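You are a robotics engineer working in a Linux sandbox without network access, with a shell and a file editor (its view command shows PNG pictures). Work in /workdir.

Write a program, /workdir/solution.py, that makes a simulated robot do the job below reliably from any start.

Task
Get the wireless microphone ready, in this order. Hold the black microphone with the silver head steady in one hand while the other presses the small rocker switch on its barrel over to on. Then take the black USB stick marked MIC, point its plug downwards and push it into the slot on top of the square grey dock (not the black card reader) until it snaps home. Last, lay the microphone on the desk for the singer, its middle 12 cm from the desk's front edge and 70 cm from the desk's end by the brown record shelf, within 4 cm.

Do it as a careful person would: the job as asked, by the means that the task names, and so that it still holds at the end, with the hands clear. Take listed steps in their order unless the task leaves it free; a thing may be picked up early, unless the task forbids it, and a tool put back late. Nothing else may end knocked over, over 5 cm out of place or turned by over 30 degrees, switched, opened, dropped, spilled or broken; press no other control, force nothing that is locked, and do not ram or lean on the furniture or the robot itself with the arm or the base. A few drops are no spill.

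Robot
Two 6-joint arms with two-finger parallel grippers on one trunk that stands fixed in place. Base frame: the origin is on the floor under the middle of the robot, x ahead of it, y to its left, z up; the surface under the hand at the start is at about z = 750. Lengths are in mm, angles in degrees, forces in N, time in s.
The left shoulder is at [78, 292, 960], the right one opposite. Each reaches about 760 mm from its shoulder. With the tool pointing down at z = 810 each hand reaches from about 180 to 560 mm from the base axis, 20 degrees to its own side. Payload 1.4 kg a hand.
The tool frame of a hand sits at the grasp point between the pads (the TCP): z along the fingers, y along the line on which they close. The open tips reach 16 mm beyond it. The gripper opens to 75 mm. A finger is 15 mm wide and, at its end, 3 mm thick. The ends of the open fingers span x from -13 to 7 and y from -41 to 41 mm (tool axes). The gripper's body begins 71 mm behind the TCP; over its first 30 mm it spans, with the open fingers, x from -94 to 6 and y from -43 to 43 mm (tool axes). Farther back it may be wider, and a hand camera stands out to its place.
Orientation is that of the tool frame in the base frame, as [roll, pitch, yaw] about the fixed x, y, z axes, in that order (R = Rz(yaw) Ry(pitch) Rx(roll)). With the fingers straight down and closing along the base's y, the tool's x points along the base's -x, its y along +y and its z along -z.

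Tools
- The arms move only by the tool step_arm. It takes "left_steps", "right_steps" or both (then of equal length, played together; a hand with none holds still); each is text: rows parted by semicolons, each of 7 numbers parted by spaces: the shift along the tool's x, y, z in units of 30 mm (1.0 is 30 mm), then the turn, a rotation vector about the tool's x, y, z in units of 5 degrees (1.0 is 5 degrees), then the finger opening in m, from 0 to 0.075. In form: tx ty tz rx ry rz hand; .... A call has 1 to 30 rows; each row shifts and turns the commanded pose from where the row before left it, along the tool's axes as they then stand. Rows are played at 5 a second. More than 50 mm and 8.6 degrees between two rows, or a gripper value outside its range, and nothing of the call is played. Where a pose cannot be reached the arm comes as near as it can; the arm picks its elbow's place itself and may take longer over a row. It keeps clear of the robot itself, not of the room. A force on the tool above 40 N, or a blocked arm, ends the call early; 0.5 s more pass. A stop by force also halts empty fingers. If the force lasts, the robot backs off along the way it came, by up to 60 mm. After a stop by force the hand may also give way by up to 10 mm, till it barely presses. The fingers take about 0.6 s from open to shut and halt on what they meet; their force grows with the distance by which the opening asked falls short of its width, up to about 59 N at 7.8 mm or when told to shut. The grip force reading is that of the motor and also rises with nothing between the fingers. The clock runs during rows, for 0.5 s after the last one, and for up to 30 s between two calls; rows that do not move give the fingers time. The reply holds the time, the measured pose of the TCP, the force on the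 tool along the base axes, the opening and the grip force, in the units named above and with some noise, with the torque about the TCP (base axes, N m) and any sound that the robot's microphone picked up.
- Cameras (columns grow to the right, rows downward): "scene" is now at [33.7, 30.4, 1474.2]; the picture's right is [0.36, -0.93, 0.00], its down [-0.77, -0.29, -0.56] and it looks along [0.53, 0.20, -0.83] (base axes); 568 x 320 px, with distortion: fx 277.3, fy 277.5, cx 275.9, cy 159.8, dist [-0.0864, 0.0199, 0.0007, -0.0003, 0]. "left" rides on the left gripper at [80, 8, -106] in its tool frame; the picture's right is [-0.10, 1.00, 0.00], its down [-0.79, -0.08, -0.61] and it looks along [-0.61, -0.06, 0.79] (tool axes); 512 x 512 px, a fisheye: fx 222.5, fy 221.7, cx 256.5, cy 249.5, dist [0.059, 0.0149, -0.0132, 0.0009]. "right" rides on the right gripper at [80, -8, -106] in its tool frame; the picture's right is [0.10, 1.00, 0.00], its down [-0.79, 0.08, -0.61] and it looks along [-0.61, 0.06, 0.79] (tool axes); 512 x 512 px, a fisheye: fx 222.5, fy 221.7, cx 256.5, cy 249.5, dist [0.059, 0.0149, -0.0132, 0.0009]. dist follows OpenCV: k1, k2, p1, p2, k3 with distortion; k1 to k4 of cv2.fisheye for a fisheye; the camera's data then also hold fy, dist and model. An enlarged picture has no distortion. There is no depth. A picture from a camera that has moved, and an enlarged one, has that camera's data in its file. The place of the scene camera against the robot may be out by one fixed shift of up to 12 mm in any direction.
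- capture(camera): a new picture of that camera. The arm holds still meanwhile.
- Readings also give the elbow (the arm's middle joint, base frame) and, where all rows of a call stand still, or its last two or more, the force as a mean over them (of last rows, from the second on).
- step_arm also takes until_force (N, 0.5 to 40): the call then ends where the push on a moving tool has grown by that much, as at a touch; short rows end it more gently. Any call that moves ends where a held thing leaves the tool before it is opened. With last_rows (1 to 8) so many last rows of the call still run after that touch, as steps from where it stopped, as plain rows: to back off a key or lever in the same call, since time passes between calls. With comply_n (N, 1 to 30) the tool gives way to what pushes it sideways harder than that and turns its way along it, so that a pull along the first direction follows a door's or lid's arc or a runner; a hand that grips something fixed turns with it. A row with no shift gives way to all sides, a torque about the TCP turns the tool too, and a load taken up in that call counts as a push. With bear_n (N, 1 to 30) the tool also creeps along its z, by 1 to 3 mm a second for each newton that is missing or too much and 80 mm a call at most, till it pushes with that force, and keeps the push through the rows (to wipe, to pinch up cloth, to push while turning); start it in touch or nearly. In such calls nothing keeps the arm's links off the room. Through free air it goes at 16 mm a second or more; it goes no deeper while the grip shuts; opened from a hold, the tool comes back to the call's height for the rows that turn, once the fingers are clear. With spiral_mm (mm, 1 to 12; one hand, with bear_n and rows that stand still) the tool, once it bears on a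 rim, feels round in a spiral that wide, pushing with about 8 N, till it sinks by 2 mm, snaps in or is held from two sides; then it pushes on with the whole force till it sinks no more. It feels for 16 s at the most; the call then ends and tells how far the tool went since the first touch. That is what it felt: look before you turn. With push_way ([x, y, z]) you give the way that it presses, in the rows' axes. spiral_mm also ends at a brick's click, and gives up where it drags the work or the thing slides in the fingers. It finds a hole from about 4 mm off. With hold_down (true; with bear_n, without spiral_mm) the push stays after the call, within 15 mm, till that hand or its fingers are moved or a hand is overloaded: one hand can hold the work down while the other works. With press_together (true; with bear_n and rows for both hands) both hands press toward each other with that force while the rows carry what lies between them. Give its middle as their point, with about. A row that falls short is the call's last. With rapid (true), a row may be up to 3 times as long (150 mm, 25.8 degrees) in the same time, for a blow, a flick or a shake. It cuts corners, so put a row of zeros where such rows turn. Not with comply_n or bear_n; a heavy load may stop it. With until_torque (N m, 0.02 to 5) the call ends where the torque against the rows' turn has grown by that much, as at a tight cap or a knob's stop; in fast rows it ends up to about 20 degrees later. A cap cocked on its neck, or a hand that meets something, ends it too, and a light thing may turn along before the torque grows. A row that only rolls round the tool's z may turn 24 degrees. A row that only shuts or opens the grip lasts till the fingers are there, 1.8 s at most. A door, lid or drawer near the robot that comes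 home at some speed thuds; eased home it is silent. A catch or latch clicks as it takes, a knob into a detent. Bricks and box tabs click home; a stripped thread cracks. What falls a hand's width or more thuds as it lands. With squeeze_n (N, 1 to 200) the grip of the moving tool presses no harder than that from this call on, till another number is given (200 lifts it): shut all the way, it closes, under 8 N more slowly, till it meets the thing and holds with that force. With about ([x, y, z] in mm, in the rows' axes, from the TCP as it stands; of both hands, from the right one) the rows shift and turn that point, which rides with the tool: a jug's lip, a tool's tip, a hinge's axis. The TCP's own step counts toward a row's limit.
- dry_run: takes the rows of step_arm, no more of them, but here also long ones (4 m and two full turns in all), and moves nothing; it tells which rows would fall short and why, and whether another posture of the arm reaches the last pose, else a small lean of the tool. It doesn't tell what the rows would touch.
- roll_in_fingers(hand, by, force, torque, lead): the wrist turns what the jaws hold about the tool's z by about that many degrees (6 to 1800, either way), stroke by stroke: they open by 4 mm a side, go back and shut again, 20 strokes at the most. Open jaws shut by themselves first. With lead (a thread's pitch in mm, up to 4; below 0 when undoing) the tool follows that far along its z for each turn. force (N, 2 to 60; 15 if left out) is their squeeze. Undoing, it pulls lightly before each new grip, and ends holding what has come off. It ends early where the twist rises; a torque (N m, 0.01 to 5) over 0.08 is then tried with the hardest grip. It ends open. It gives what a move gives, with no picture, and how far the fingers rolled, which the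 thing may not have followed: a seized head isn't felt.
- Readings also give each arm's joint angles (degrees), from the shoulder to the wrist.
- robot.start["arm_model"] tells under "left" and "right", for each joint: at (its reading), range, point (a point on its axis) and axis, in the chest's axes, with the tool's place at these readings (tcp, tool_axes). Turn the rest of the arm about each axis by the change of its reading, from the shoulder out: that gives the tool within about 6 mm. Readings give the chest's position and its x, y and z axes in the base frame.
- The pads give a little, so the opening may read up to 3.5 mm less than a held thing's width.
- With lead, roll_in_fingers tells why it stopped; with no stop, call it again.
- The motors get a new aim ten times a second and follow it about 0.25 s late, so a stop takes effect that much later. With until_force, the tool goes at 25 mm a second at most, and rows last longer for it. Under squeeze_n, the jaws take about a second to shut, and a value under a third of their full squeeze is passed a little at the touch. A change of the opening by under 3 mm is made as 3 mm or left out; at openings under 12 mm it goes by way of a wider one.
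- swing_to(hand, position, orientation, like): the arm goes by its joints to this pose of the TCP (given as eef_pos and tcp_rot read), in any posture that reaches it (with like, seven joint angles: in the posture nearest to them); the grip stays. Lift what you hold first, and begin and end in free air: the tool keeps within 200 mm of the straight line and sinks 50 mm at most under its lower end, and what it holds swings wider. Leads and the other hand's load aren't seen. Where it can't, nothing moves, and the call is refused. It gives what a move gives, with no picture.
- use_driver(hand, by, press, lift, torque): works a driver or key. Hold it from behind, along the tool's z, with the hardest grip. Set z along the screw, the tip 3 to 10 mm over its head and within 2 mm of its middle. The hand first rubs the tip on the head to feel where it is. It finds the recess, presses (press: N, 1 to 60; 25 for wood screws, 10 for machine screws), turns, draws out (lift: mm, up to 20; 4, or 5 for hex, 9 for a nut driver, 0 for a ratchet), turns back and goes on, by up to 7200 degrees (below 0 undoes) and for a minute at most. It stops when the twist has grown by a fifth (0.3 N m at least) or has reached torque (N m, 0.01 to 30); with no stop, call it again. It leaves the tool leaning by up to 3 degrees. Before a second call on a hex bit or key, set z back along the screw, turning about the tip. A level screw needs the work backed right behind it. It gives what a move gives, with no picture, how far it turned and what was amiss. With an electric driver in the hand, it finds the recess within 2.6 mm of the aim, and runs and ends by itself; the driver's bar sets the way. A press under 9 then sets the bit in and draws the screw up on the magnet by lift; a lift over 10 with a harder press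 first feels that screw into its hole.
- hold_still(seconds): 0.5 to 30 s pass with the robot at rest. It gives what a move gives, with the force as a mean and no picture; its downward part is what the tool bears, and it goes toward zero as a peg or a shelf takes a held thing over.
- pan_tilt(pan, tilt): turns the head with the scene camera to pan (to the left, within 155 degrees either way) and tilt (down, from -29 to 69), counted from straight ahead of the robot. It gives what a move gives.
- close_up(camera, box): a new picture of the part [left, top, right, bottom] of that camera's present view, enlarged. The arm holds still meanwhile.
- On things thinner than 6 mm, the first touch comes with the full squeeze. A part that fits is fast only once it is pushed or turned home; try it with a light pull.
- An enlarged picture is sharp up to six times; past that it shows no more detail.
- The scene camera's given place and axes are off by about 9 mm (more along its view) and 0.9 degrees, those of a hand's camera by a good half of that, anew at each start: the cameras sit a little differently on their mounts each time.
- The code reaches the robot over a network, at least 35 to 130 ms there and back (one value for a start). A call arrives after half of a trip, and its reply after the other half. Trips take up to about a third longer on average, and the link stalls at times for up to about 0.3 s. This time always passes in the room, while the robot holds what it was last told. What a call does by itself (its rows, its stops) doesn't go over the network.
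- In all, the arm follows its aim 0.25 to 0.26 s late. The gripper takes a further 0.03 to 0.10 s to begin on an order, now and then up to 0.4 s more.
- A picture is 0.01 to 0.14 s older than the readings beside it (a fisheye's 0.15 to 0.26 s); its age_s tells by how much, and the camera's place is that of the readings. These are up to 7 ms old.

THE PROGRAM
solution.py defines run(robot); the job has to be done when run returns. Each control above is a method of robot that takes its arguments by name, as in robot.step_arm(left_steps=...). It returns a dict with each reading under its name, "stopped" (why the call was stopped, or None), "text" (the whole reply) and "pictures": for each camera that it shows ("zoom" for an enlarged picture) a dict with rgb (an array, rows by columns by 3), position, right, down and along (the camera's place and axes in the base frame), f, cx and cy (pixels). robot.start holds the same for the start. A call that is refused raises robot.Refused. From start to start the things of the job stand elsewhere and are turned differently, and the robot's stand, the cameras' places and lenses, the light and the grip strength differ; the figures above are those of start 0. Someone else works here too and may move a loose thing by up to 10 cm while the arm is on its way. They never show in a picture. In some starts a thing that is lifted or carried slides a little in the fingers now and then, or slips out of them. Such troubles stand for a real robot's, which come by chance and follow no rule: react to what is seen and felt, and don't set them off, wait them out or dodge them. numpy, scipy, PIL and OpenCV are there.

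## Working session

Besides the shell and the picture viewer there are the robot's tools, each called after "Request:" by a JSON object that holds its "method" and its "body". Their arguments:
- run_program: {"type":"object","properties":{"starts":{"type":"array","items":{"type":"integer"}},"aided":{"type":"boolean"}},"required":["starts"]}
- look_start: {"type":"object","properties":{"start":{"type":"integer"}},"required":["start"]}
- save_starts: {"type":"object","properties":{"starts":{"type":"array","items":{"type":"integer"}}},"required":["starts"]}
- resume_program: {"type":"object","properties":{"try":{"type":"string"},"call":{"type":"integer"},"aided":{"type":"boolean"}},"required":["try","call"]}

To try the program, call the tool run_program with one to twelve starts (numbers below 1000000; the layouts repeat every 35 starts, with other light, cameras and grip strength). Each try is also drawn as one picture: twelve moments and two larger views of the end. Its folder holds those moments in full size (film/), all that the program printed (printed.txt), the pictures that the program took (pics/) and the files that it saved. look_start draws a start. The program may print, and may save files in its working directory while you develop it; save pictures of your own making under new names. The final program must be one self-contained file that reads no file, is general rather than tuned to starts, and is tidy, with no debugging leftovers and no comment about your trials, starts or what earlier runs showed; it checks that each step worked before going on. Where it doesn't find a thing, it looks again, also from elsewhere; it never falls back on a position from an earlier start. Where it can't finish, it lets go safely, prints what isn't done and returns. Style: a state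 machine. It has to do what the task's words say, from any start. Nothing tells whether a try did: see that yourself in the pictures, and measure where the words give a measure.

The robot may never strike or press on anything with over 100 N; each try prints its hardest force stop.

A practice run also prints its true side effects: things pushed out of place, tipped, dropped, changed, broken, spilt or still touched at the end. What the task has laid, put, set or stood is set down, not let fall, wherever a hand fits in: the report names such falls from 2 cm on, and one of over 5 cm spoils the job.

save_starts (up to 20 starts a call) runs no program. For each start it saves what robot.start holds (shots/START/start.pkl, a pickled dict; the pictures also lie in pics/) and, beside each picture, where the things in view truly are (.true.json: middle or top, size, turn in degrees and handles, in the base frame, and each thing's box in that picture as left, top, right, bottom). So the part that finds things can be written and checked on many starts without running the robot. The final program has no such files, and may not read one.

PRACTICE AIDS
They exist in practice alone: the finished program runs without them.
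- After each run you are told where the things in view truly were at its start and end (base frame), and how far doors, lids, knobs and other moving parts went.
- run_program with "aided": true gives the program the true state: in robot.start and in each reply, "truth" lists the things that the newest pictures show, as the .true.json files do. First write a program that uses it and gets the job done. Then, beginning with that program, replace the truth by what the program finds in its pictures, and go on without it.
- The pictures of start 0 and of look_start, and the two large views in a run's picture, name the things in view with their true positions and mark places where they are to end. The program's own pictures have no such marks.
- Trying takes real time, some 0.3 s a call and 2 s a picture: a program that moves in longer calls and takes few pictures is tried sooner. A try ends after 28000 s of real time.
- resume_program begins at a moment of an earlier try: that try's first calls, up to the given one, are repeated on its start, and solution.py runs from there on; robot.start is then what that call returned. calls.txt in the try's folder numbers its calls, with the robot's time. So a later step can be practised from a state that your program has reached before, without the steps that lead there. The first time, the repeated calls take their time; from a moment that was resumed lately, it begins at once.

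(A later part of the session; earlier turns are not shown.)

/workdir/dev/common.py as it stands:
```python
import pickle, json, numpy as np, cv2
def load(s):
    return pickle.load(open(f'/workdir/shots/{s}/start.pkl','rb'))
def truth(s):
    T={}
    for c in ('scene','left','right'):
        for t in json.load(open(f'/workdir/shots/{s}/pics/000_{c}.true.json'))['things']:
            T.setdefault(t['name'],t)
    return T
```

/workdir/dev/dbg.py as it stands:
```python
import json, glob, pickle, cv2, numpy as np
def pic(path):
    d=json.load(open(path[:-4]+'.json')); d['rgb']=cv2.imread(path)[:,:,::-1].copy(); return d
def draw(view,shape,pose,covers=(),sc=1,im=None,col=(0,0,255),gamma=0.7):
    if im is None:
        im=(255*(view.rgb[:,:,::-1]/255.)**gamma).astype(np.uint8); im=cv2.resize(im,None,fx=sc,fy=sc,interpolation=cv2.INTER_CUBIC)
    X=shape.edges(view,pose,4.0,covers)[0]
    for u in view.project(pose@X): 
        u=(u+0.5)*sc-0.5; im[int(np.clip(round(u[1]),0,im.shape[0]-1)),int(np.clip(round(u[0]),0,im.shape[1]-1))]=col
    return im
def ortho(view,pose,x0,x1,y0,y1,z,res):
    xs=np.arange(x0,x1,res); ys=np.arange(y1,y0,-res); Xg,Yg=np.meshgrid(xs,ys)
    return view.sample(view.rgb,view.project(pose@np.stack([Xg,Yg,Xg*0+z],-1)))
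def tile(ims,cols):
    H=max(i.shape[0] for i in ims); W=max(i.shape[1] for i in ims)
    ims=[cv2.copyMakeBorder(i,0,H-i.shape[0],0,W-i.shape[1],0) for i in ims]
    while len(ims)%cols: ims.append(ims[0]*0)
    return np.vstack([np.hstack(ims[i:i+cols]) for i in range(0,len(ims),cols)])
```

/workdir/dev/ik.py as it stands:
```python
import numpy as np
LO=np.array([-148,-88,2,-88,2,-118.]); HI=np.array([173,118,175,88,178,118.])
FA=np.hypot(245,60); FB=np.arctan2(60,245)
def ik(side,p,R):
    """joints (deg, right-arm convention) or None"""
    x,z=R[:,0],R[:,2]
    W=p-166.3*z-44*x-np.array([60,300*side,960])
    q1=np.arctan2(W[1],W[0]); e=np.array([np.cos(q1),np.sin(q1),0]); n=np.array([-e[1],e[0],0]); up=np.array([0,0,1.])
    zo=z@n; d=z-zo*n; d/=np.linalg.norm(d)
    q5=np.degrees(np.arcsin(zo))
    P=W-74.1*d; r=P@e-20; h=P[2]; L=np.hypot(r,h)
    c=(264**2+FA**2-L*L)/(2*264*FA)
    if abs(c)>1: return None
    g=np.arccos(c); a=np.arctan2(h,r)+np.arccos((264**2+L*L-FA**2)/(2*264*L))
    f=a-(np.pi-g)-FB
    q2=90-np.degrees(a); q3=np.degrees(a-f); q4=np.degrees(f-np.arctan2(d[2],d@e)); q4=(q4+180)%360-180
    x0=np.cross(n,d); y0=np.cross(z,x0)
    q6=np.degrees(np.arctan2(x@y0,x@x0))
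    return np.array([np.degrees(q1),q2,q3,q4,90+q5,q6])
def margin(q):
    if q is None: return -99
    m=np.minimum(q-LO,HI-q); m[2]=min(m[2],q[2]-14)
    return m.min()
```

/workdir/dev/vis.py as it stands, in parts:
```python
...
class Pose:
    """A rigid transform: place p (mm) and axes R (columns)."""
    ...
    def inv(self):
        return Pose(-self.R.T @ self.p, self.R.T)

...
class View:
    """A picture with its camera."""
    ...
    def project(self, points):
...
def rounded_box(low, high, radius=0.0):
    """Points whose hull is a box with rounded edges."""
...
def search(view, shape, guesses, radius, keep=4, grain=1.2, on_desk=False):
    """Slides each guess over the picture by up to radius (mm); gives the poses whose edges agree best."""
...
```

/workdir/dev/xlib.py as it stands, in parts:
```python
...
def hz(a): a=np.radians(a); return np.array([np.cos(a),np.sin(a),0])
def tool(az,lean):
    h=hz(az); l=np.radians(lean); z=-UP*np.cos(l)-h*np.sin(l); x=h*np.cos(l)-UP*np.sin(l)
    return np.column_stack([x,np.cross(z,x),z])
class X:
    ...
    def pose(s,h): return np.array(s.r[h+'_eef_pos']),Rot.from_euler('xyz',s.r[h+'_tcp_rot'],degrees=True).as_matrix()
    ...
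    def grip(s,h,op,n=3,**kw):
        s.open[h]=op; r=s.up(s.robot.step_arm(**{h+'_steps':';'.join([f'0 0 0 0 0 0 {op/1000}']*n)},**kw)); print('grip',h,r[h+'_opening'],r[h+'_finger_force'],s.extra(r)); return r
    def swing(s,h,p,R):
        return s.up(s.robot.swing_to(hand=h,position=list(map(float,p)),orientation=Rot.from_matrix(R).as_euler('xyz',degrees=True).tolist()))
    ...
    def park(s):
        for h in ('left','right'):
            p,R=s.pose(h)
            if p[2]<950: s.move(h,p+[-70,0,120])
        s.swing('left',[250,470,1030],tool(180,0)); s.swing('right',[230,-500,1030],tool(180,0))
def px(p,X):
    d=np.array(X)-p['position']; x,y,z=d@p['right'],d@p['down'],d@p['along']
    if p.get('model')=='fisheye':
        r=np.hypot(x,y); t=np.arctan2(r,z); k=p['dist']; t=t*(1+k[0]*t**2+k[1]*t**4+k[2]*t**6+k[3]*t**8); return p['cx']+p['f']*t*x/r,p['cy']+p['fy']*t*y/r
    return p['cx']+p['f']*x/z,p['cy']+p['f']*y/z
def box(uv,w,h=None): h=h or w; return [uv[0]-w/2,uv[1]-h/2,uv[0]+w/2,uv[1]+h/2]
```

View /workdir/dev/v.png

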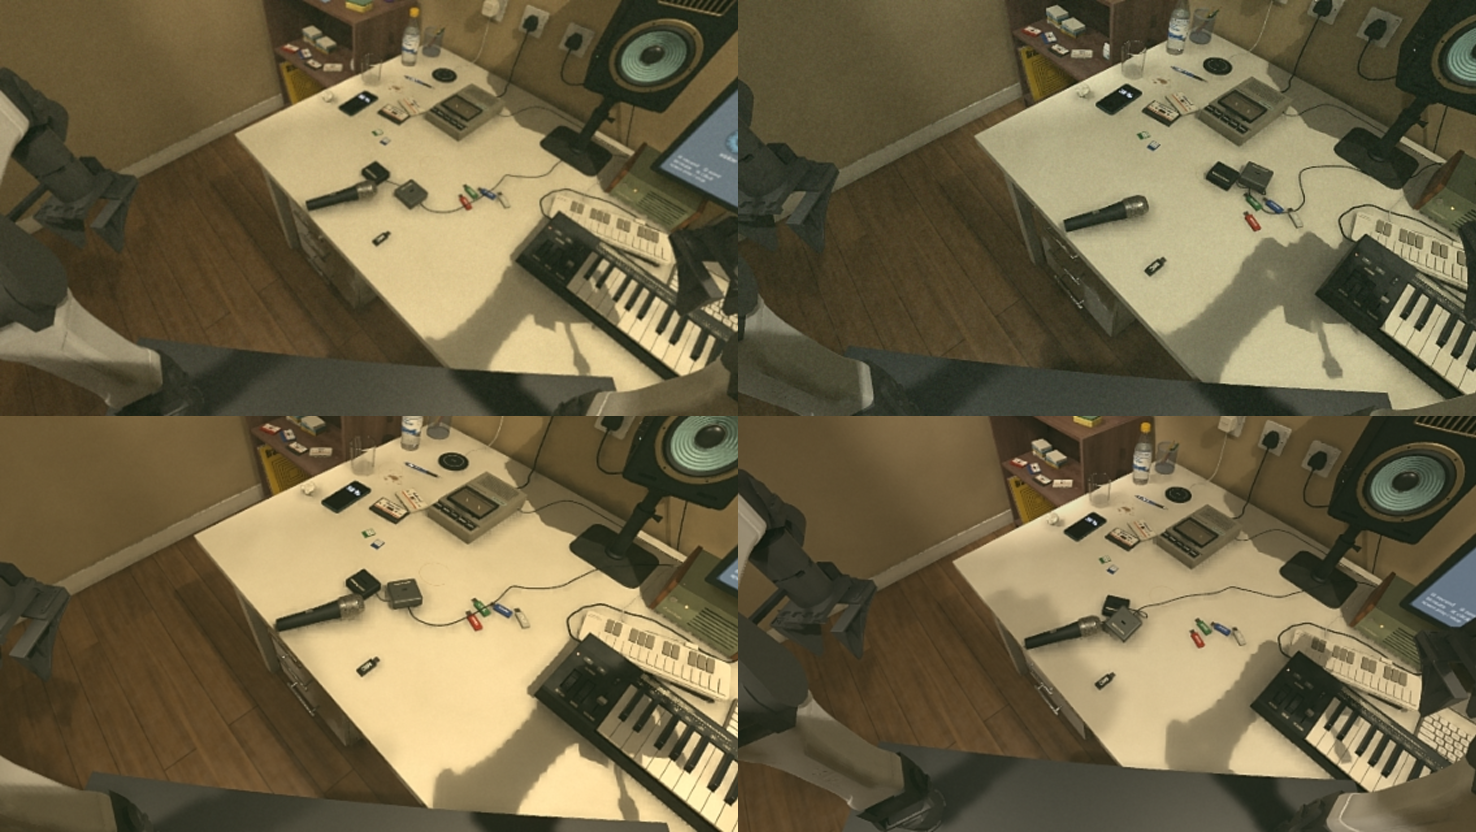

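View /workdir/dev/v2.png

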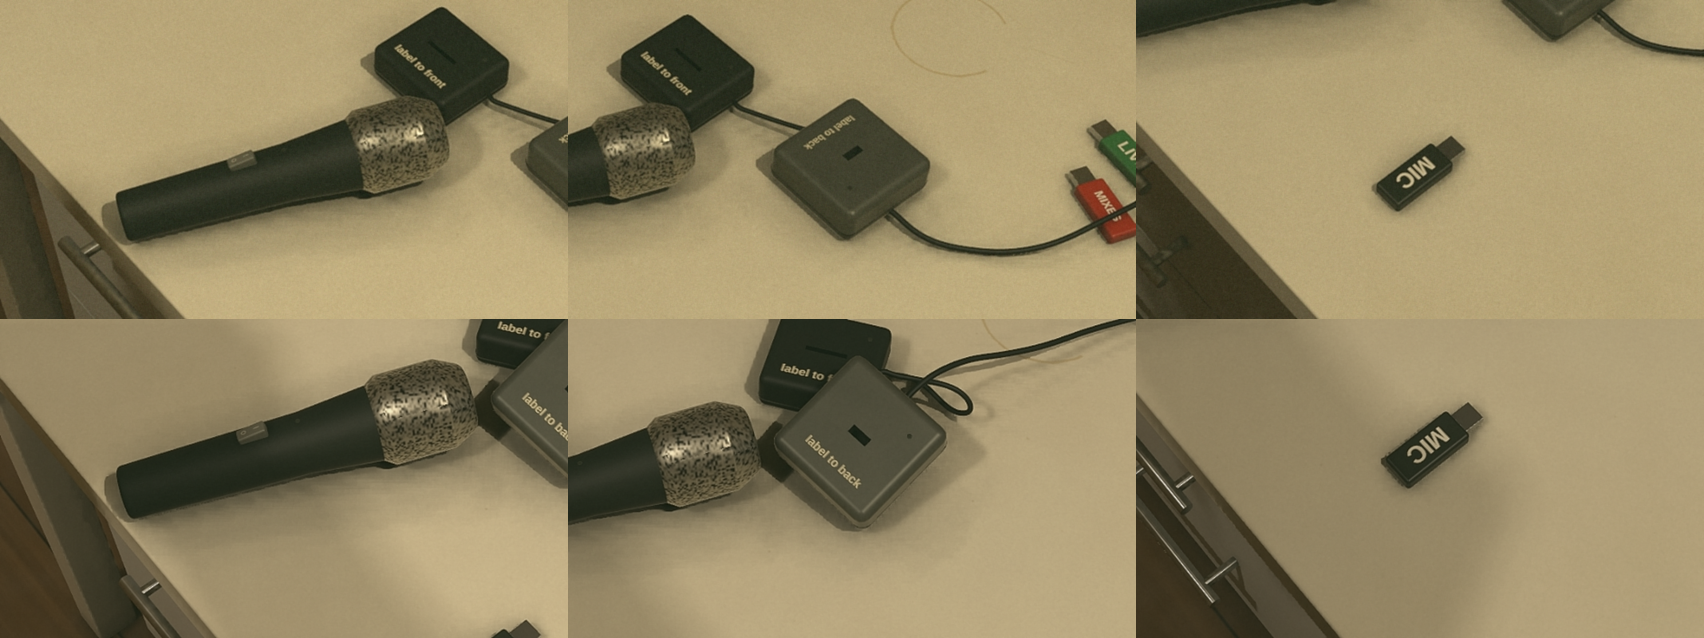

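```bash
cd /workdir/dev; python3 - <<'E'
import pickle,numpy as np,cv2
from dbg import *
from common import *
print({tuple(np.round(load(s)['chest position'])) for s in range(35)}, {str(np.round(load(s)['chest axes'],2).tolist()) for s in range(35)})
for run in ('007_start0','008_start0'):
    T,log=pickle.load(open(f'../runs/{run}/log.pkl','rb'))
    print(run,[(i,l[0],l[1]) for i,l in enumerate(log)])
ims=[l[2]['rgb'][:,:,::-1] for l in log if l[0] in('mic','sw')]
cv2.imwrite('v.png',tile(ims,3))
print(open('../runs/008_start0/printed.txt').read()[-1500:])
E
```

```text
{(np.float64(-0.0), np.float64(0.0), np.float64(960.0))} {'[[1.0, 0.0, 0.0], [0.0, 1.0, 0.0], [0.0, 0.0, 1.0]]', '[[1.0, 0.0, 0.0], [-0.0, 1.0, 0.0], [0.0, 0.0, 1.0]]'}
007_start0 [(0, '', 'scene'), (1, 'side', 'scenez'), (2, 'side', 'scenez'), (3, 'front', 'scenez'), (4, 'front', 'scenez'), (5, 'dock', 'right'), (6, 'dock', 'rightz'), (7, 'mic', 'left'), (8, 'sw', 'leftz')]
008_start0 [(0, 'stickf', 'left'), (1, 'stick', 'leftz'), (2, 'stickf', 'left'), (3, 'stick', 'leftz'), (4, 'stickf', 'left'), (5, 'stick', 'leftz'), (6, 'micf', 'left'), (7, 'mic', 'leftz'), (8, 'sw', 'leftz'), (9, 'dockf', 'right'), (10, 'dock', 'rightz'), (11, 'dockf', 'right'), (12, 'dock', 'rightz'), (13, 'touchf', 'left'), (14, 'touch', 'leftz'), (15, 'touchf', 'left'), (16, 'touch', 'leftz'), (17, 'touch', 'leftz')]
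stick 135 0 it found no way there; nothing moved
mic 150 30 it found no way there; nothing moved
dock 200 45 it found no way there; nothing moved
grip left 30.2 0.1 ['left_mean force: [0.13, 0.19, 0.39]', 'right_mean force: [1.46, -0.61, 0.66]']
left ["stopped in row 1 (left hand): the force on the tool changed by as much as was asked; the commanded pose now lies on the row's line, as far along as the tool got"] stopped in row 1 (left hand): the force on the tool changed by as much as was asked; the commanded pose now lies on the row's line, as far along as the tool got
[396.8 -43.6 797.2] [-0.5, 0.6, -0.7]
[396.9 -43.6 797.3] [-179.9, -0.9, 134.8] [0.4, 0.3, -1.3]
[396.5 -42.3 793.2] [-179.9, -1.1, 134.9] [6.5, -6.8, -1.1] [45.4, 76.2, 0.0, 25.3, 79.6, 89.9, 0.3]
[396.9 -42.8 791.5] [-179.9, -0.9, 134.9] [5.9, -6.3, -1.6] [45.4, 76.0, 0.0, 26.2, 78.7, 89.9, 0.3]
[396.8 -42.4 789.8] [-179.9, -0.9, 134.9] [-2.5, 2.3, -0.9] [45.4, 75.8, 0.0, 26.9, 78.2, 89.9, 0.3]
[398.3 -43.4 787.7] [-179.9, -0.5, 134.9] [4.5, -3.6, -1.0] [45.4, 75.9, 0.0, 27.2, 77.5, 89.9, 0.3]
left ['left hand out of reach, approached as far as the arm can: row 2 (row 2: joint 4 at its end (1 is at the shoulder); short by 30.0 mm and 0.0 degrees)'] None
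```

View /workdir/dev/v.png

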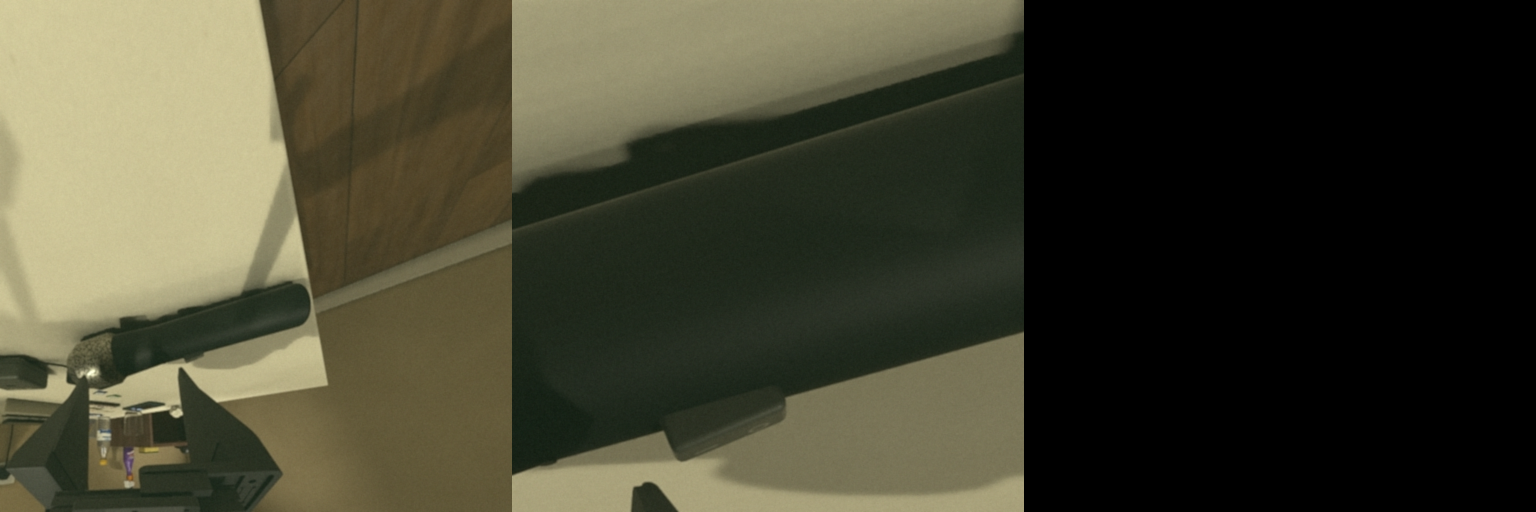

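```bash
cd /workdir; cat > dev/e4.py <<'E'
def rows_to(p0,R0,poses,op):
    out=[]
    for p,R in poses:
        w=Rot.from_matrix(R0.T@R).as_rotvec(degrees=True)
        out.append(' '.join(f'{v:.4f}' for v in [*(R0.T@(p-p0)/30),*(w/5),op/1000])); p0,R0=p,R
    return ';'.join(out)
def run(robot):
    x=X(robot); x.park()
    C=np.array([420,0,860.]); res=[]
    for laz,ll in ((110,40),(110,20),(150,0)):
        x.swing('right',[230,-500,1030],tool(180,0))
        x.swing('left',C,tool(laz,ll)); x.grip('left',30)
        for raz,rl in ((-70,20),(-70,40),(-100,30),(-100,50),(-137,30),(-137,50),(-160,45),(-90,5)):
            R=tool(raz,rl); a=hz(-70)
            try: x.swing('right',C+a*230+[0,0,20],R)
            except robot.Refused as e: print(raz,rl,e); continue
            x.grip('right',0,n=2) if x.open['right'] else 0
            p0,R0=x.pose('right')
            r=robot.dry_run(right_steps=rows_to(p0,R0,[(C+a*(150-5*k)+[0,0,20],R) for k in range(30)],0))
            res.append((laz,ll,raz,rl,x.pose('left'),C,R,r['text']))
            if len(res)<3: print(r['text'][:900], [k for k in r])
    pickle.dump(res,open('res.pkl','wb'))
E
cat dev/xlib.py dev/e4.py > solution.py
```

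```text
(no output)
```

Request:
{"method": "run_program", "body": {"starts": [0]}}

```text
start 0: the program ran to its end; ended at 44 s after 61 calls; force stops 0; side effects: none; picture: runs/009_start0/film.png
truly, at the start (base frame, mm): wireless microphone middle [557.0, 137.0, 772.0], turned -135.0 degrees; microphone switch middle [552.0, 159.0, 787.0], turned to -10.0 degrees (shut -10.0, open 10.0); usb dock middle [638.0, -63.0, 766.0], turned 92.0 degrees; desk front top [173.0, -315.0, 750.0], turned -135.0 degrees; pitch wheel middle [417.0, -368.0, 790.0], turned to -0.0 degrees (shut -40.0, open 40.0); modulation wheel middle [396.0, -389.0, 790.0], turned to -0.0 degrees (shut 0.0, open 80.0); volume slider middle [374.0, -412.0, 813.0], slid to 22.0 (shut 0.0, open 44.0); octave down button middle [461.0, -409.0, 807.0], slid to -0.0 (shut 0.0, open 2.0); octave up button middle [440.0, -431.0, 807.0], slid to -0.0 (shut 0.0, open 2.0); first octave c key middle [358.0, -442.0, 799.0], turned to -0.0 degrees (shut 0.0, open 3.0); midi keyboard power switch middle [418.0, -454.0, 808.0], turned to 10.0 degrees (shut -10.0, open 10.0); first octave d key middle [341.0, -462.0, 799.0], turned to -0.0 degrees (shut 0.0, open 3.0); first octave c sharp key middle [373.0, -473.0, 804.0], turned to -0.0 degrees (shut 0.0, open 3.0); first octave e key middle [322.0, -480.0, 799.0], turned to -0.0 degrees (shut 0.0, open 3.0); first octave d sharp key middle [353.0, -494.0, 804.0], turned to -0.0 degrees (shut 0.0, open 3.0); first octave f key middle [307.0, -493.0, 799.0], turned to -0.0 degrees (shut 0.0, open 3.0)
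truly, at the end (base frame, mm): wireless microphone middle [557.0, 137.0, 772.0], turned -135.0 degrees; usb dock middle [638.0, -63.0, 766.0], turned 92.0 degrees; desk front top [173.0, -315.0, 750.0], turned -135.0 degrees; microphone receiver middle [445.0, 21.0, 754.0], turned -135.0 degrees; usb stick middle [580.0, -204.0, 754.0], turned -65.0 degrees; usb stick middle [620.0, -224.0, 754.0], turned -57.0 degrees; usb stick middle [617.0, -270.0, 754.0], turned -35.0 degrees; usb stick middle [597.0, -316.0, 754.0], turned -73.0 degrees; pitch wheel middle [417.0, -368.0, 790.0], turned to -0.0 degrees (shut -40.0, open 40.0); octave down button middle [461.0, -409.0, 807.0], slid to -0.0 (shut 0.0, open 2.0); modulation wheel middle [396.0, -389.0, 790.0], turned to -0.0 degrees (shut 0.0, open 80.0); octave up button middle [440.0, -431.0, 807.0], slid to -0.0 (shut 0.0, open 2.0); volume slider middle [374.0, -412.0, 813.0], slid to 22.0 (shut 0.0, open 44.0); card reader middle [658.0, 50.0, 763.0], turned -136.0 degrees; midi keyboard power switch middle [418.0, -454.0, 808.0], turned to 10.0 degrees (shut -10.0, open 10.0); first octave c key middle [358.0, -442.0, 799.0], turned to -0.0 degrees (shut 0.0, open 3.0)
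truly, parts that move: microphone switch turns from -10 (shut) to 10 (open) degrees: -10 at the start, -10 to -10 on the way, -10 at the end; pitch wheel turns from -40 (shut) to 40 (open) degrees: -0 at the start, -0 to -0 on the way, -0 at the end; modulation wheel turns from 0 (shut) to 80 (open) degrees: -0 at the start, -0 to -0 on the way, -0 at the end; volume slider slides from 0 (shut) to 44 (open) mm: 22 at the start, 22 to 22 on the way, 22 at the end; octave down button slides from 0 (shut) to 2 (open) mm: -0 at the start, -0 to -0 on the way, -0 at the end; octave up button slides from 0 (shut) to 2 (open) mm: -0 at the start, -0 to -0 on the way, -0 at the end; first octave c key turns from 0 (shut) to 3 (open) degrees: -0 at the start, -0 to -0 on the way, -0 at the end; midi keyboard power switch turns from -10 (shut) to 10 (open) degrees: 10 at the start, 10 to 10 on the way, 10 at the end
grip left 30.2 0.1 ['left_mean force: [-0.38, -0.05, 1.31]', 'right_mean force: [0.67, -0.05, -1.55]']
grip right 0.0 40.0 ['left_mean force: [-0.01, -0.11, 1.17]', 'right_mean force: [-7.68, 0.08, -1.12]']
right hand would fall short: row 26, 27, 28, 29, 30 (row 26: the arm would meet the other arm; short by 6.0 mm and 0.0 degrees; no clear posture reaches the last pose from here; it does with the tool turned by [7.0, 13.0, 4.0] degrees about the base axes) ['stopped', 'text', 'right hand would fall short', 'pictures']
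every row is in reach ['stopped', 'text', 'every row is in reach', 'pictures']
grip left 30.2 0.0 ['left_mean force: [-4.62, 3.95, -0.58]', 'right_mean force: [1.47, -0.65, 0.14]']
grip left 30.2 0.0 ['left_mean force: [-3.35, 3.16, -0.93]', 'right_mean force: [2.32, -1.34, 1.11]']
```

```bash
cd /workdir; python3 - <<'E'
import pickle,re
for laz,ll,raz,rl,lp,C,R,t in pickle.load(open('runs/009_start0/res.pkl','rb')):
    m=re.search(r'\(row (\d+): (.*?); short by ([\d.]+)',t)
    print(laz,ll,raz,rl,(150-5*(int(m[1])-1),m[2],m[3]) if m else t)
E
```

```text
110 40 -70 20 (25, 'the arm would meet the other arm', '6.0')
110 40 -70 40 every row is in reach
110 40 -100 30 (10, 'the arm would meet the other arm', '7.0')
110 40 -100 50 every row is in reach
110 40 -137 30 (25, 'the arm would meet the other arm', '6.0')
110 40 -137 50 every row is in reach
110 40 -160 45 (5, 'the arm would meet the other arm', '6.0')
110 40 -90 5 (70, 'the arm would meet the other arm', '5.0')
110 20 -70 20 (80, 'the arm would meet the other arm', '6.0')
110 20 -70 40 (40, 'the arm would meet the other arm', '3.0')
110 20 -100 30 (70, 'the arm would meet the other arm', '3.0')
110 20 -100 50 (25, 'the arm would meet the other arm', '6.0')
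110 20 -137 30 (85, 'the arm would meet the other arm', '7.0')
110 20 -137 50 (40, 'the arm would meet the other arm', '7.0')
110 20 -160 45 (55, 'the arm would meet the other arm', '6.0')
110 20 -90 5 (130, 'the arm would meet the other arm', '7.0')
150 0 -70 20 (135, 'the arm would meet the other arm', '5.0')
150 0 -70 40 (80, 'the arm would meet the other arm', '5.0')
150 0 -100 30 (110, 'the arm would meet the other arm', '5.0')
150 0 -100 50 (70, 'the arm would meet the other arm', '5.0')
150 0 -137 30 (105, 'the arm would meet the other arm', '7.0')
150 0 -137 50 (65, 'the arm would meet the other arm', '7.0')
150 0 -160 45 (95, 'the arm would meet the other arm', '6.0')
150 0 -90 5 (150, 'the arm would meet the other arm', '36.0')
```

```bash
cd /workdir/dev; python3 - <<'E'
import pickle,numpy as np,cv2
from vis import *
from dbg import *
T,log=pickle.load(open('../runs/007_start0/log.pkl','rb'))
ims=[]
for i in (1,2,3,4):
    tag,c,p,r,_=log[i]; v=View(p)
    P=Pose(r['left_eef_pos'],Rotation.from_euler('xyz',r['left_tcp_rot'],degrees=True).as_matrix())
    print(tag,np.round(P.inv()@v.eye))
    im=cv2.resize((255*(p['rgb'][:,:,::-1]/255.)**0.55).astype(np.uint8),None,fx=1.5,fy=1.5,interpolation=cv2.INTER_CUBIC)
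    pts=rounded_box([-94,-43,-101],[6,43,-71])
    for a in pts:
        for b in pts:
            if (np.abs(a-b)>1).sum()==1: cv2.line(im,*[tuple(np.rint(v.project(P@q)*1.5).astype(int)) for q in (a,b)],(0,0,255),1)
    for q in ([0,0,0],[80,8,-106],[-44,0,-166]): cv2.circle(im,tuple(np.rint(v.project(P@np.array(q))*1.5).astype(int)),3,(0,255,0),-1)
    ims.append(im)
cv2.imwrite('v.png',tile(ims,2))
E
```

```text
side [ 209. -468. -450.]
side [ 209. -468. -450.]
front [ 209. -468. -450.]
front [ 209. -468. -450.]
```

View /workdir/dev/v.png

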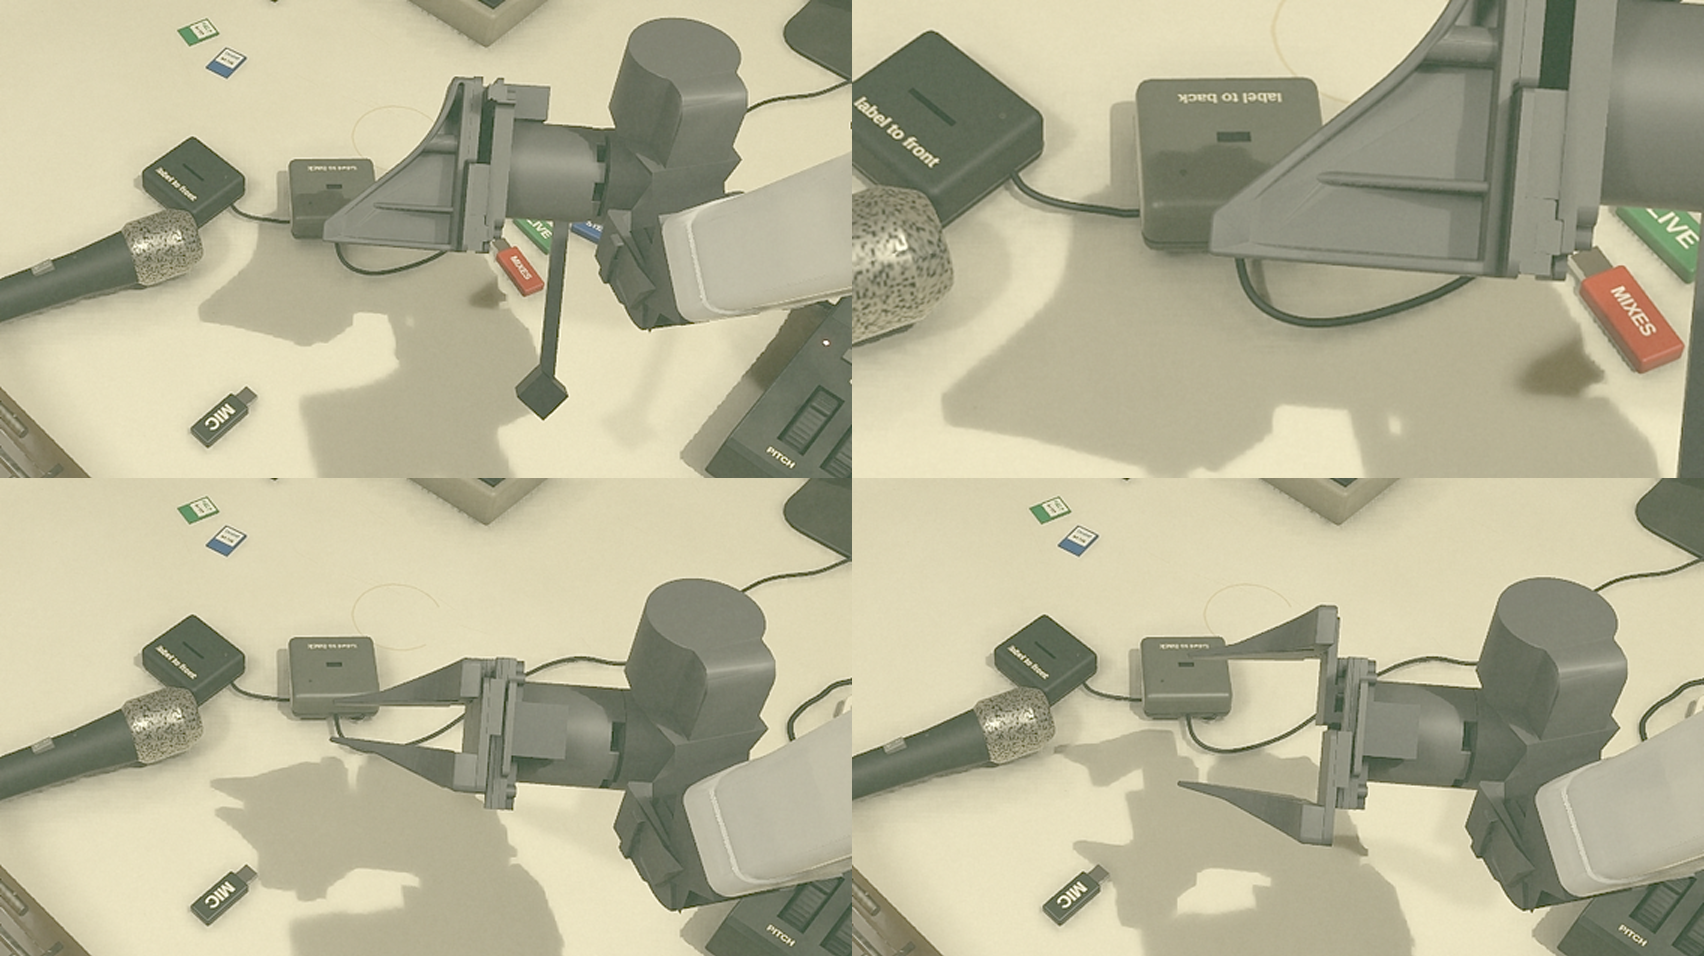

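```bash
mkdir -p /workdir/src; cd /workdir/src; cat > p1_geometry.py <<'E'
import cv2
import numpy as np
from scipy.spatial.distance import cdist
from scipy.spatial.transform import Rotation

DESK = 750.0
AHEAD, LEFT, UP = np.eye(3)


# ---------------------------------------------------------------- geometry

def unit(v):
    return v / np.linalg.norm(v, axis=-1, keepdims=True)


def heading(degrees):
    return np.array([np.cos(np.radians(degrees)), np.sin(np.radians(degrees)), 0.0])


def bearing(v):
    return np.degrees(np.arctan2(v[1], v[0]))


def turn(vector):
    return Rotation.from_rotvec(vector, degrees=True).as_matrix()


class Pose:
    """A rigid transform: place p (mm) and axes R (columns)."""

    def __init__(self, p=(0, 0, 0), R=np.eye(3)):
        self.p, self.R = np.array(p, float), np.array(R, float)

    def __matmul__(self, other):
        if isinstance(other, Pose):
            return Pose(self.p + self.R @ other.p, self.R @ other.R)
        return np.asarray(other, float) @ self.R.T + self.p

    def inv(self):
        return Pose(-self.R.T @ self.p, self.R.T)

    def moved(self, shift, by=None):
        """Shifted, and turned about its own origin (base axes; mm, degrees)."""
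        return Pose(self.p + shift, self.R if by is None else turn(by) @ self.R)

    def way_to(self, other):
        """The shift and turn that lead to the other pose."""
        return other.p - self.p, Rotation.from_matrix(other.R @ self.R.T).as_rotvec(degrees=True)

    def gap_to(self, other):
        return tuple(np.linalg.norm(part) for part in self.way_to(other))

    def line_to(self, other, mm=30.0, degrees=6.0):
        """Even steps that end at the other pose."""
        shift, by = self.way_to(other)
        count = int(max(np.linalg.norm(shift) / mm, np.linalg.norm(by) / degrees)) + 1
        return [self.moved(shift * k / count, by * k / count) for k in range(1, count + 1)]


def flat(place, yaw):
    return Pose(place, turn(yaw * UP))


def leaning(way, side, lean, point, place):
    """A tool that points along way, leant toward side (its camera's side), with one of its points at a place."""
    c, s = np.cos(np.radians(lean)), np.sin(np.radians(lean))
    x, z = side * c + way * s, way * c - side * s
    R = np.column_stack([x, np.cross(z, x), z])
    return Pose(place - R @ point, R)


# ---------------------------------------------------------------- the arms' build

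SHOULDERS = {"left": np.array([60.0, 300.0, 960.0]), "right": np.array([60.0, -300.0, 960.0])}
JOINT_LOW, JOINT_HIGH = np.array([-148, -88, 12, -88, -88, -118]), np.array([173, 118, 175, 88, 88, 118])
UPPER_ARM, FOREARM, FOREARM_BEND, WRIST_LINK = 264.0, np.hypot(245, 60), np.arctan2(60, 245), 74.1
WRIST = np.array([-44.0, 0.0, -166.3])
TIP, HEEL, LENS = np.array([1.0, 0.0, 16.0]), np.array([-10.8, 0.0, 16.8]), np.array([80.0, 0.0, -106.0])


def joints_for(side, tool):
    """Joint angles for a tool pose, or None out of reach."""
    x, z, wrist = tool.R[:, 0], tool.R[:, 2], tool @ WRIST - SHOULDERS[side]
    out = heading(bearing(wrist))
    across = np.array([-out[1], out[0], 0.0])
    pitch = np.arctan2(z[2], z @ out)
    far, high = wrist @ out - 20 - WRIST_LINK * np.cos(pitch), wrist[2] - WRIST_LINK * np.sin(pitch)
    span = np.hypot(far, high)
    if not 60 < span < UPPER_ARM + FOREARM:
        return None
    upper = np.arctan2(high, far) + np.arccos((UPPER_ARM ** 2 + span ** 2 - FOREARM ** 2) / (2 * UPPER_ARM * span))
    elbow = np.arccos((span ** 2 - UPPER_ARM ** 2 - FOREARM ** 2) / (2 * UPPER_ARM * FOREARM)) + FOREARM_BEND
    bend = (upper - elbow - pitch + np.pi) % (2 * np.pi) - np.pi
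    roll = np.arctan2(x @ across, tool.R[:, 1] @ across)
    return np.degrees([np.arctan2(out[1], out[0]), np.pi / 2 - upper, elbow, bend, np.arcsin(z @ across), roll])


def tool_at(side, joints):
    """The tool pose for joint angles."""
    swing, lift, elbow, bend, yaw, roll = joints
    pose = flat(SHOULDERS[side], swing) @ Pose(20 * AHEAD, turn(lift * LEFT))
    pose = pose @ Pose(UPPER_ARM * UP, turn(elbow * LEFT)) @ Pose((-60, 0, 245), turn(bend * LEFT))
    return pose @ Pose(WRIST_LINK * UP, turn(-yaw * AHEAD) @ turn(roll * UP)) @ Pose(-WRIST)


def slack(side, *tools):
    """How many degrees the nearest joint stays from its end in these poses; below 0 out of reach."""
    least = 90.0
    for tool in tools:
        joints = joints_for(side, tool)
        if joints is None:
            return -90.0
        least = min(least, (joints - JOINT_LOW).min(), (JOINT_HIGH - joints).min())
    return least


class Balls:
    """A body as a set of spheres, for clearances."""

    def __init__(self, centres, radii):
        self.centres, self.radii = centres, radii

    @staticmethod
    def along(*chains):
        """From chains (first ball, last ball, count), each ball as x, y, z, radius."""
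        rows = np.vstack([np.linspace(first, last, count) for first, last, count in chains])
        return Balls(rows[:, :3], rows[:, 3])

    def at(self, pose):
        return Balls(pose @ self.centres, self.radii)

    def __add__(self, other):
        return Balls(np.vstack([self.centres, other.centres]), np.append(self.radii, other.radii))

    def gap(self, other):
        return (cdist(self.centres, other.centres) - self.radii[:, None] - other.radii).min(initial=999.0)

    def height(self):
        return (self.centres[:, 2] - self.radii).min() - DESK


def hand_body(opening):
    """The gripper with its camera and wrist, without the last 25 mm of the fingers."""
    chains = [((-44, 0, -105, 42), (-44, 0, -150, 34), 3), ((-44, 0, -180, 52), (-44, 0, -200, 52), 2),
              ((-10, 0, -115, 7), (70, 0, -115, 7), 8), ((88, -8, -116, 18), (88, 8, -116, 18), 2)]
    for sign in (-1, 1):
        near, far = sign * (opening / 2 + 4), sign * (opening / 2 + 13)
        chains += [((-4, near, -10, 5), (-7, far, -66, 14), 6), ((-26, near, -10, 5), (-68, far, -64, 13), 7),
                   ((-7, far, -70, 14), (-82, far, -70, 14), 6), ((-7, sign * 31, -80, 14), (-82, sign * 31, -80, 14), 6)]
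    return Balls.along(*chains)
E
cd /workdir/dev; cat > lib.py <<'E'
import glob,sys
for _f in sorted(glob.glob('/workdir/src/p*.py')): exec(compile(open(_f).read(),_f,'exec'))
np.set_printoptions(precision=1,suppress=True,linewidth=200)
E
python3 - <<'E'
from lib import *
import ik as old, common, time
r=common.load(0)
for side in ('left','right'):
    P=Pose(r[side+'_eef_pos'],Rotation.from_euler('xyz',r[side+'_tcp_rot'],degrees=True).as_matrix())
    print(joints_for(side,P),r[side+'_joint angles'])
rng=np.random.default_rng(0); e=[]
for k in range(2000):
    q=rng.uniform([-60,0,20,-80,-80,-110],[60,90,120,80,80,110]); P=tool_at('right',q); q2=joints_for('right',P); q3=old.ik(-1,P.p,P.R)
    if q2 is not None and abs(q2[0]-q[0])<1: e.append([np.abs(q2-q).max(),np.abs(np.abs(q3-[0,0,0,0,90,0])-np.abs(q)).max()])
print(len(e),np.percentile(e,[50,95,100],axis=0))
t=time.time(); [slack('right',P) for _ in range(1000)]; print(time.time()-t,'ms each')
E
```

```text
[-23.3   3.6  88.8  87.4  -0.4 -23.3] [23.3, 3.6, 0.0, 88.9, 87.4, 89.6, 23.3]
[-0.3 26.7 93.3 59.9  0.3 -0.3] [-0.2, 26.7, 0.0, 93.3, 59.9, 89.7, -0.3]
2000 [[0. 0.]
 [0. 0.]
 [0. 0.]]
0.07993745803833008 ms each
```

```bash
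cd /workdir/dev; cat > t1.py <<'E'
from lib import *
rng=np.random.default_rng(0)
PAD=np.array([-8,0,12.])
for name,h in (('-n',-UP),('+w',LEFT),('-w',-LEFT)):
  for lL,l in ((15,35),(0,25),(25,45)):
    GL=leaning(-UP,-AHEAD,lL,TIP,np.array([4,0,-3.5])); GR=leaning(AHEAD,h,l,PAD,-13*AHEAD)
    BL,BR=hand_body(19).at(GL),hand_body(34).at(GR)
    out=[]
    for R in Rotation.random(6000,random_state=1).as_matrix():
        S=Pose([400,0,850],R)
        s=slack('left',S@GL)
        if s<5: continue
        s=min(s,slack('right',S@GR,S@GR@Pose([0,0,-50])))
        if s<5: continue
        need=100-min(BL.at(S).height(),BR.at(S).height())+15
        out.append((s,need,bearing(R[:,0]),np.degrees(np.arcsin(-R[2,0])),np.degrees(np.arctan2(R[2,1],R[2,2]))))
    out=np.array(out); print(name,lL,l,'gap',round(BL.gap(BR)),len(out))
    if len(out):
        for lim in (10,20,30):
            o=out[out[:,0]>lim]
            if len(o): print('   ',o[o[:,1].argmin()])
E
python3 t1.py
```

```text
-n 15 35 gap 39 48
    [ 13.5  49.  127.1  47.6  55.9]
    [28.8 49.8 78.2 61.3 13.3]
-n 0 25 gap 42 49
    [ 13.1  52.9  71.6  53.5 -10. ]
    [ 29.3  58.1  49.2  53.7 -20.6]
-n 25 45 gap 37 60
    [29.9 47.9 93.3 75.  27. ]
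    [29.9 47.9 93.3 75.  27. ]
    [ 31.4  53.7  14.3  72.1 -50.3]
+w 15 35 gap 19 48
    [20.6 18.2 50.  39.3 -0.8]
    [20.6 18.2 50.  39.3 -0.8]
    [ 30.8  27.6  49.2  53.7 -20.6]
+w 0 25 gap 30 54
    [17.6 20.3 82.3 31.8 13.1]
    [23.1 21.1 69.  36.5 -3.7]
    [ 31.7  58.1  49.2  53.7 -20.6]
+w 25 45 gap 11 59
    [23.5 19.4 75.  58.7  5.8]
    [23.5 19.4 75.  58.7  5.8]
    [32.5 56.  94.5 79.9 27.9]
-w 15 35 gap 19 85
    [ 10.2  16.3  21.7  34.8 -23.9]
    [ 21.5  19.3  11.2  26.8 -23.3]
    [ 30.3  20.2 -16.2  20.8 -47. ]
-w 0 25 gap 30 38
    [ 14.9  21.4  11.2  26.8 -23.3]
    [ 20.6  24.8  11.6  22.4 -25.8]
-w 25 45 gap 11 118
    [ 22.8  13.1  -9.7  36.1 -27.4]
    [ 22.8  13.1  -9.7  36.1 -27.4]
    [ 37.3  19.5 -30.3  19.  -55.7]
```

```bash
cd /workdir/dev; grep -i close_up ../runs/008_start0/calls.txt | head -12; grep -i close_up ../runs/007_start0/calls.txt; python3 - <<'E'
import pickle,numpy as np,cv2,re
np.set_printoptions(precision=3,suppress=True,linewidth=200)
for run in ('008','007'):
  T,log=pickle.load(open(f'../runs/{run}_start0/log.pkl','rb'))
  boxes=[eval(re.search(r'\[.*?\]',l)[0]) for l in open(f'../runs/{run}_start0/calls.txt') if 'close_up' in l and '[' in l]
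  k=0
  for l in log:
    p=l[2]
    if not l[1].endswith('z'): full=p; continue
    b=boxes[k]; k+=1
    K=np.array([[full['f'],0,full['cx']],[0,full['fy'],full['cy']],[0,0,1]])
    c=np.array([[[b[0],b[1]],[b[2],b[1]],[b[2],b[3]],[b[0],b[3]],[(b[0]+b[2])/2,(b[1]+b[3])/2]]],float)
    u=(cv2.fisheye.undistortPoints if full['model']=='fisheye' else cv2.undistortPoints)(c,K,np.array(full['dist'])).reshape(-1,2)
    h,w=p['rgb'].shape[:2]
    print(b,(w,h),'win',np.array([-p['cx'],-p['cy'],w-p['cx'],h-p['cy']])/p['f'],'corners',u.ravel())
E
```

```text
8 8.7 s close_up
12 11.6 s close_up
16 14.5 s close_up
20 17.3 s close_up
21 17.3 s close_up
26 22.1 s close_up
30 25.0 s close_up
35 29.8 s close_up
39 32.7 s close_up
40 32.8 s close_up
8 9.1 s close_up
9 9.2 s close_up
12 12.4 s close_up
14 14.4 s close_up
18 18.3 s close_up
23 22.8 s close_upTraceback (most recent call last):
  File "<stdin>", line 10, in <module>
IndexError: list index out of range
```

```bash
cd /workdir/dev; python3 - <<'E'
import pickle,numpy as np,cv2,re
exec(open('xlib.py').read())
np.set_printoptions(precision=3,suppress=True,linewidth=200)
T,log=pickle.load(open(f'../runs/008_start0/log.pkl','rb'))
m=np.array([557,137,772.]); st=m+[-112,-116,-18]; d=np.array([638,-63,766.]); sw=np.array([552,159,787.])
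for i,j,t,w in ((0,1,st,130),(2,3,st,130),(4,5,st,130),(6,7,m,300),(6,8,sw,86),(9,10,d,170),(11,12,d,170),(13,14,None,240)):
    full,p=log[i][2],log[j][2]; b=[int(v) for v in box(px(full,t) if t is not None else (256,240),w)]
    K=np.array([[full['f'],0,full['cx']],[0,full['fy'],full['cy']],[0,0,1]])
    c=np.array([[[b[0],b[1]],[b[2],b[1]],[b[2],b[3]],[b[0],b[3]],[(b[0]+b[2])/2,(b[1]+b[3])/2]]],float)
    u=cv2.fisheye.undistortPoints(c,K,np.array(full['dist'])).reshape(-1,2)
    h,w=p['rgb'].shape[:2]
    print(b,(w,h),'win',np.array([-p['cx'],-p['cy'],w-p['cx'],h-p['cy']])/p['f'],'corners',u.ravel())
E
```

```text
[175, 22, 305, 152] (512, 512) win [-0.659 -1.547  0.424 -0.465] corners [-0.552 -1.547  0.316 -1.488  0.233 -0.471 -0.402 -0.483 -0.087 -0.862]
[186, 108, 316, 238] (512, 512) win [-0.375 -0.742  0.315 -0.052] corners [-0.368 -0.742  0.308 -0.735  0.273 -0.053 -0.326 -0.053 -0.026 -0.357]
[181, 72, 311, 202] (512, 512) win [-0.46  -1.012  0.335 -0.217] corners [-0.429 -1.013  0.304 -0.993  0.252 -0.221 -0.355 -0.224 -0.051 -0.546]
[153, 27, 453, 327] (512, 512) win [-0.712 -2.144  2.146  0.715] corners [-0.713 -1.539  1.891 -2.149  1.18   0.467 -0.513  0.385  0.218 -0.341]
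[294, 147, 380, 233] (512, 512) win [ 0.17  -0.546  0.648 -0.068] corners [ 0.181 -0.495  0.648 -0.54   0.607 -0.081  0.17  -0.075  0.383 -0.284]
[171, 80, 341, 250] (512, 512) win [-0.483 -0.959  0.478  0.002] corners [-0.482 -0.959  0.476 -0.958  0.395  0.002 -0.4    0.002 -0.002 -0.397]
[183, 26, 353, 196] (512, 512) win [-0.555 -1.531  0.731 -0.245] corners [-0.484 -1.478  0.659 -1.532  0.465 -0.259 -0.346 -0.253  0.058 -0.7  ]
[136, 120, 376, 360] (512, 512) win [-0.656 -0.714  0.65   0.593] corners [-0.656 -0.708  0.65  -0.707  0.63   0.585 -0.636  0.586 -0.002 -0.043]
```

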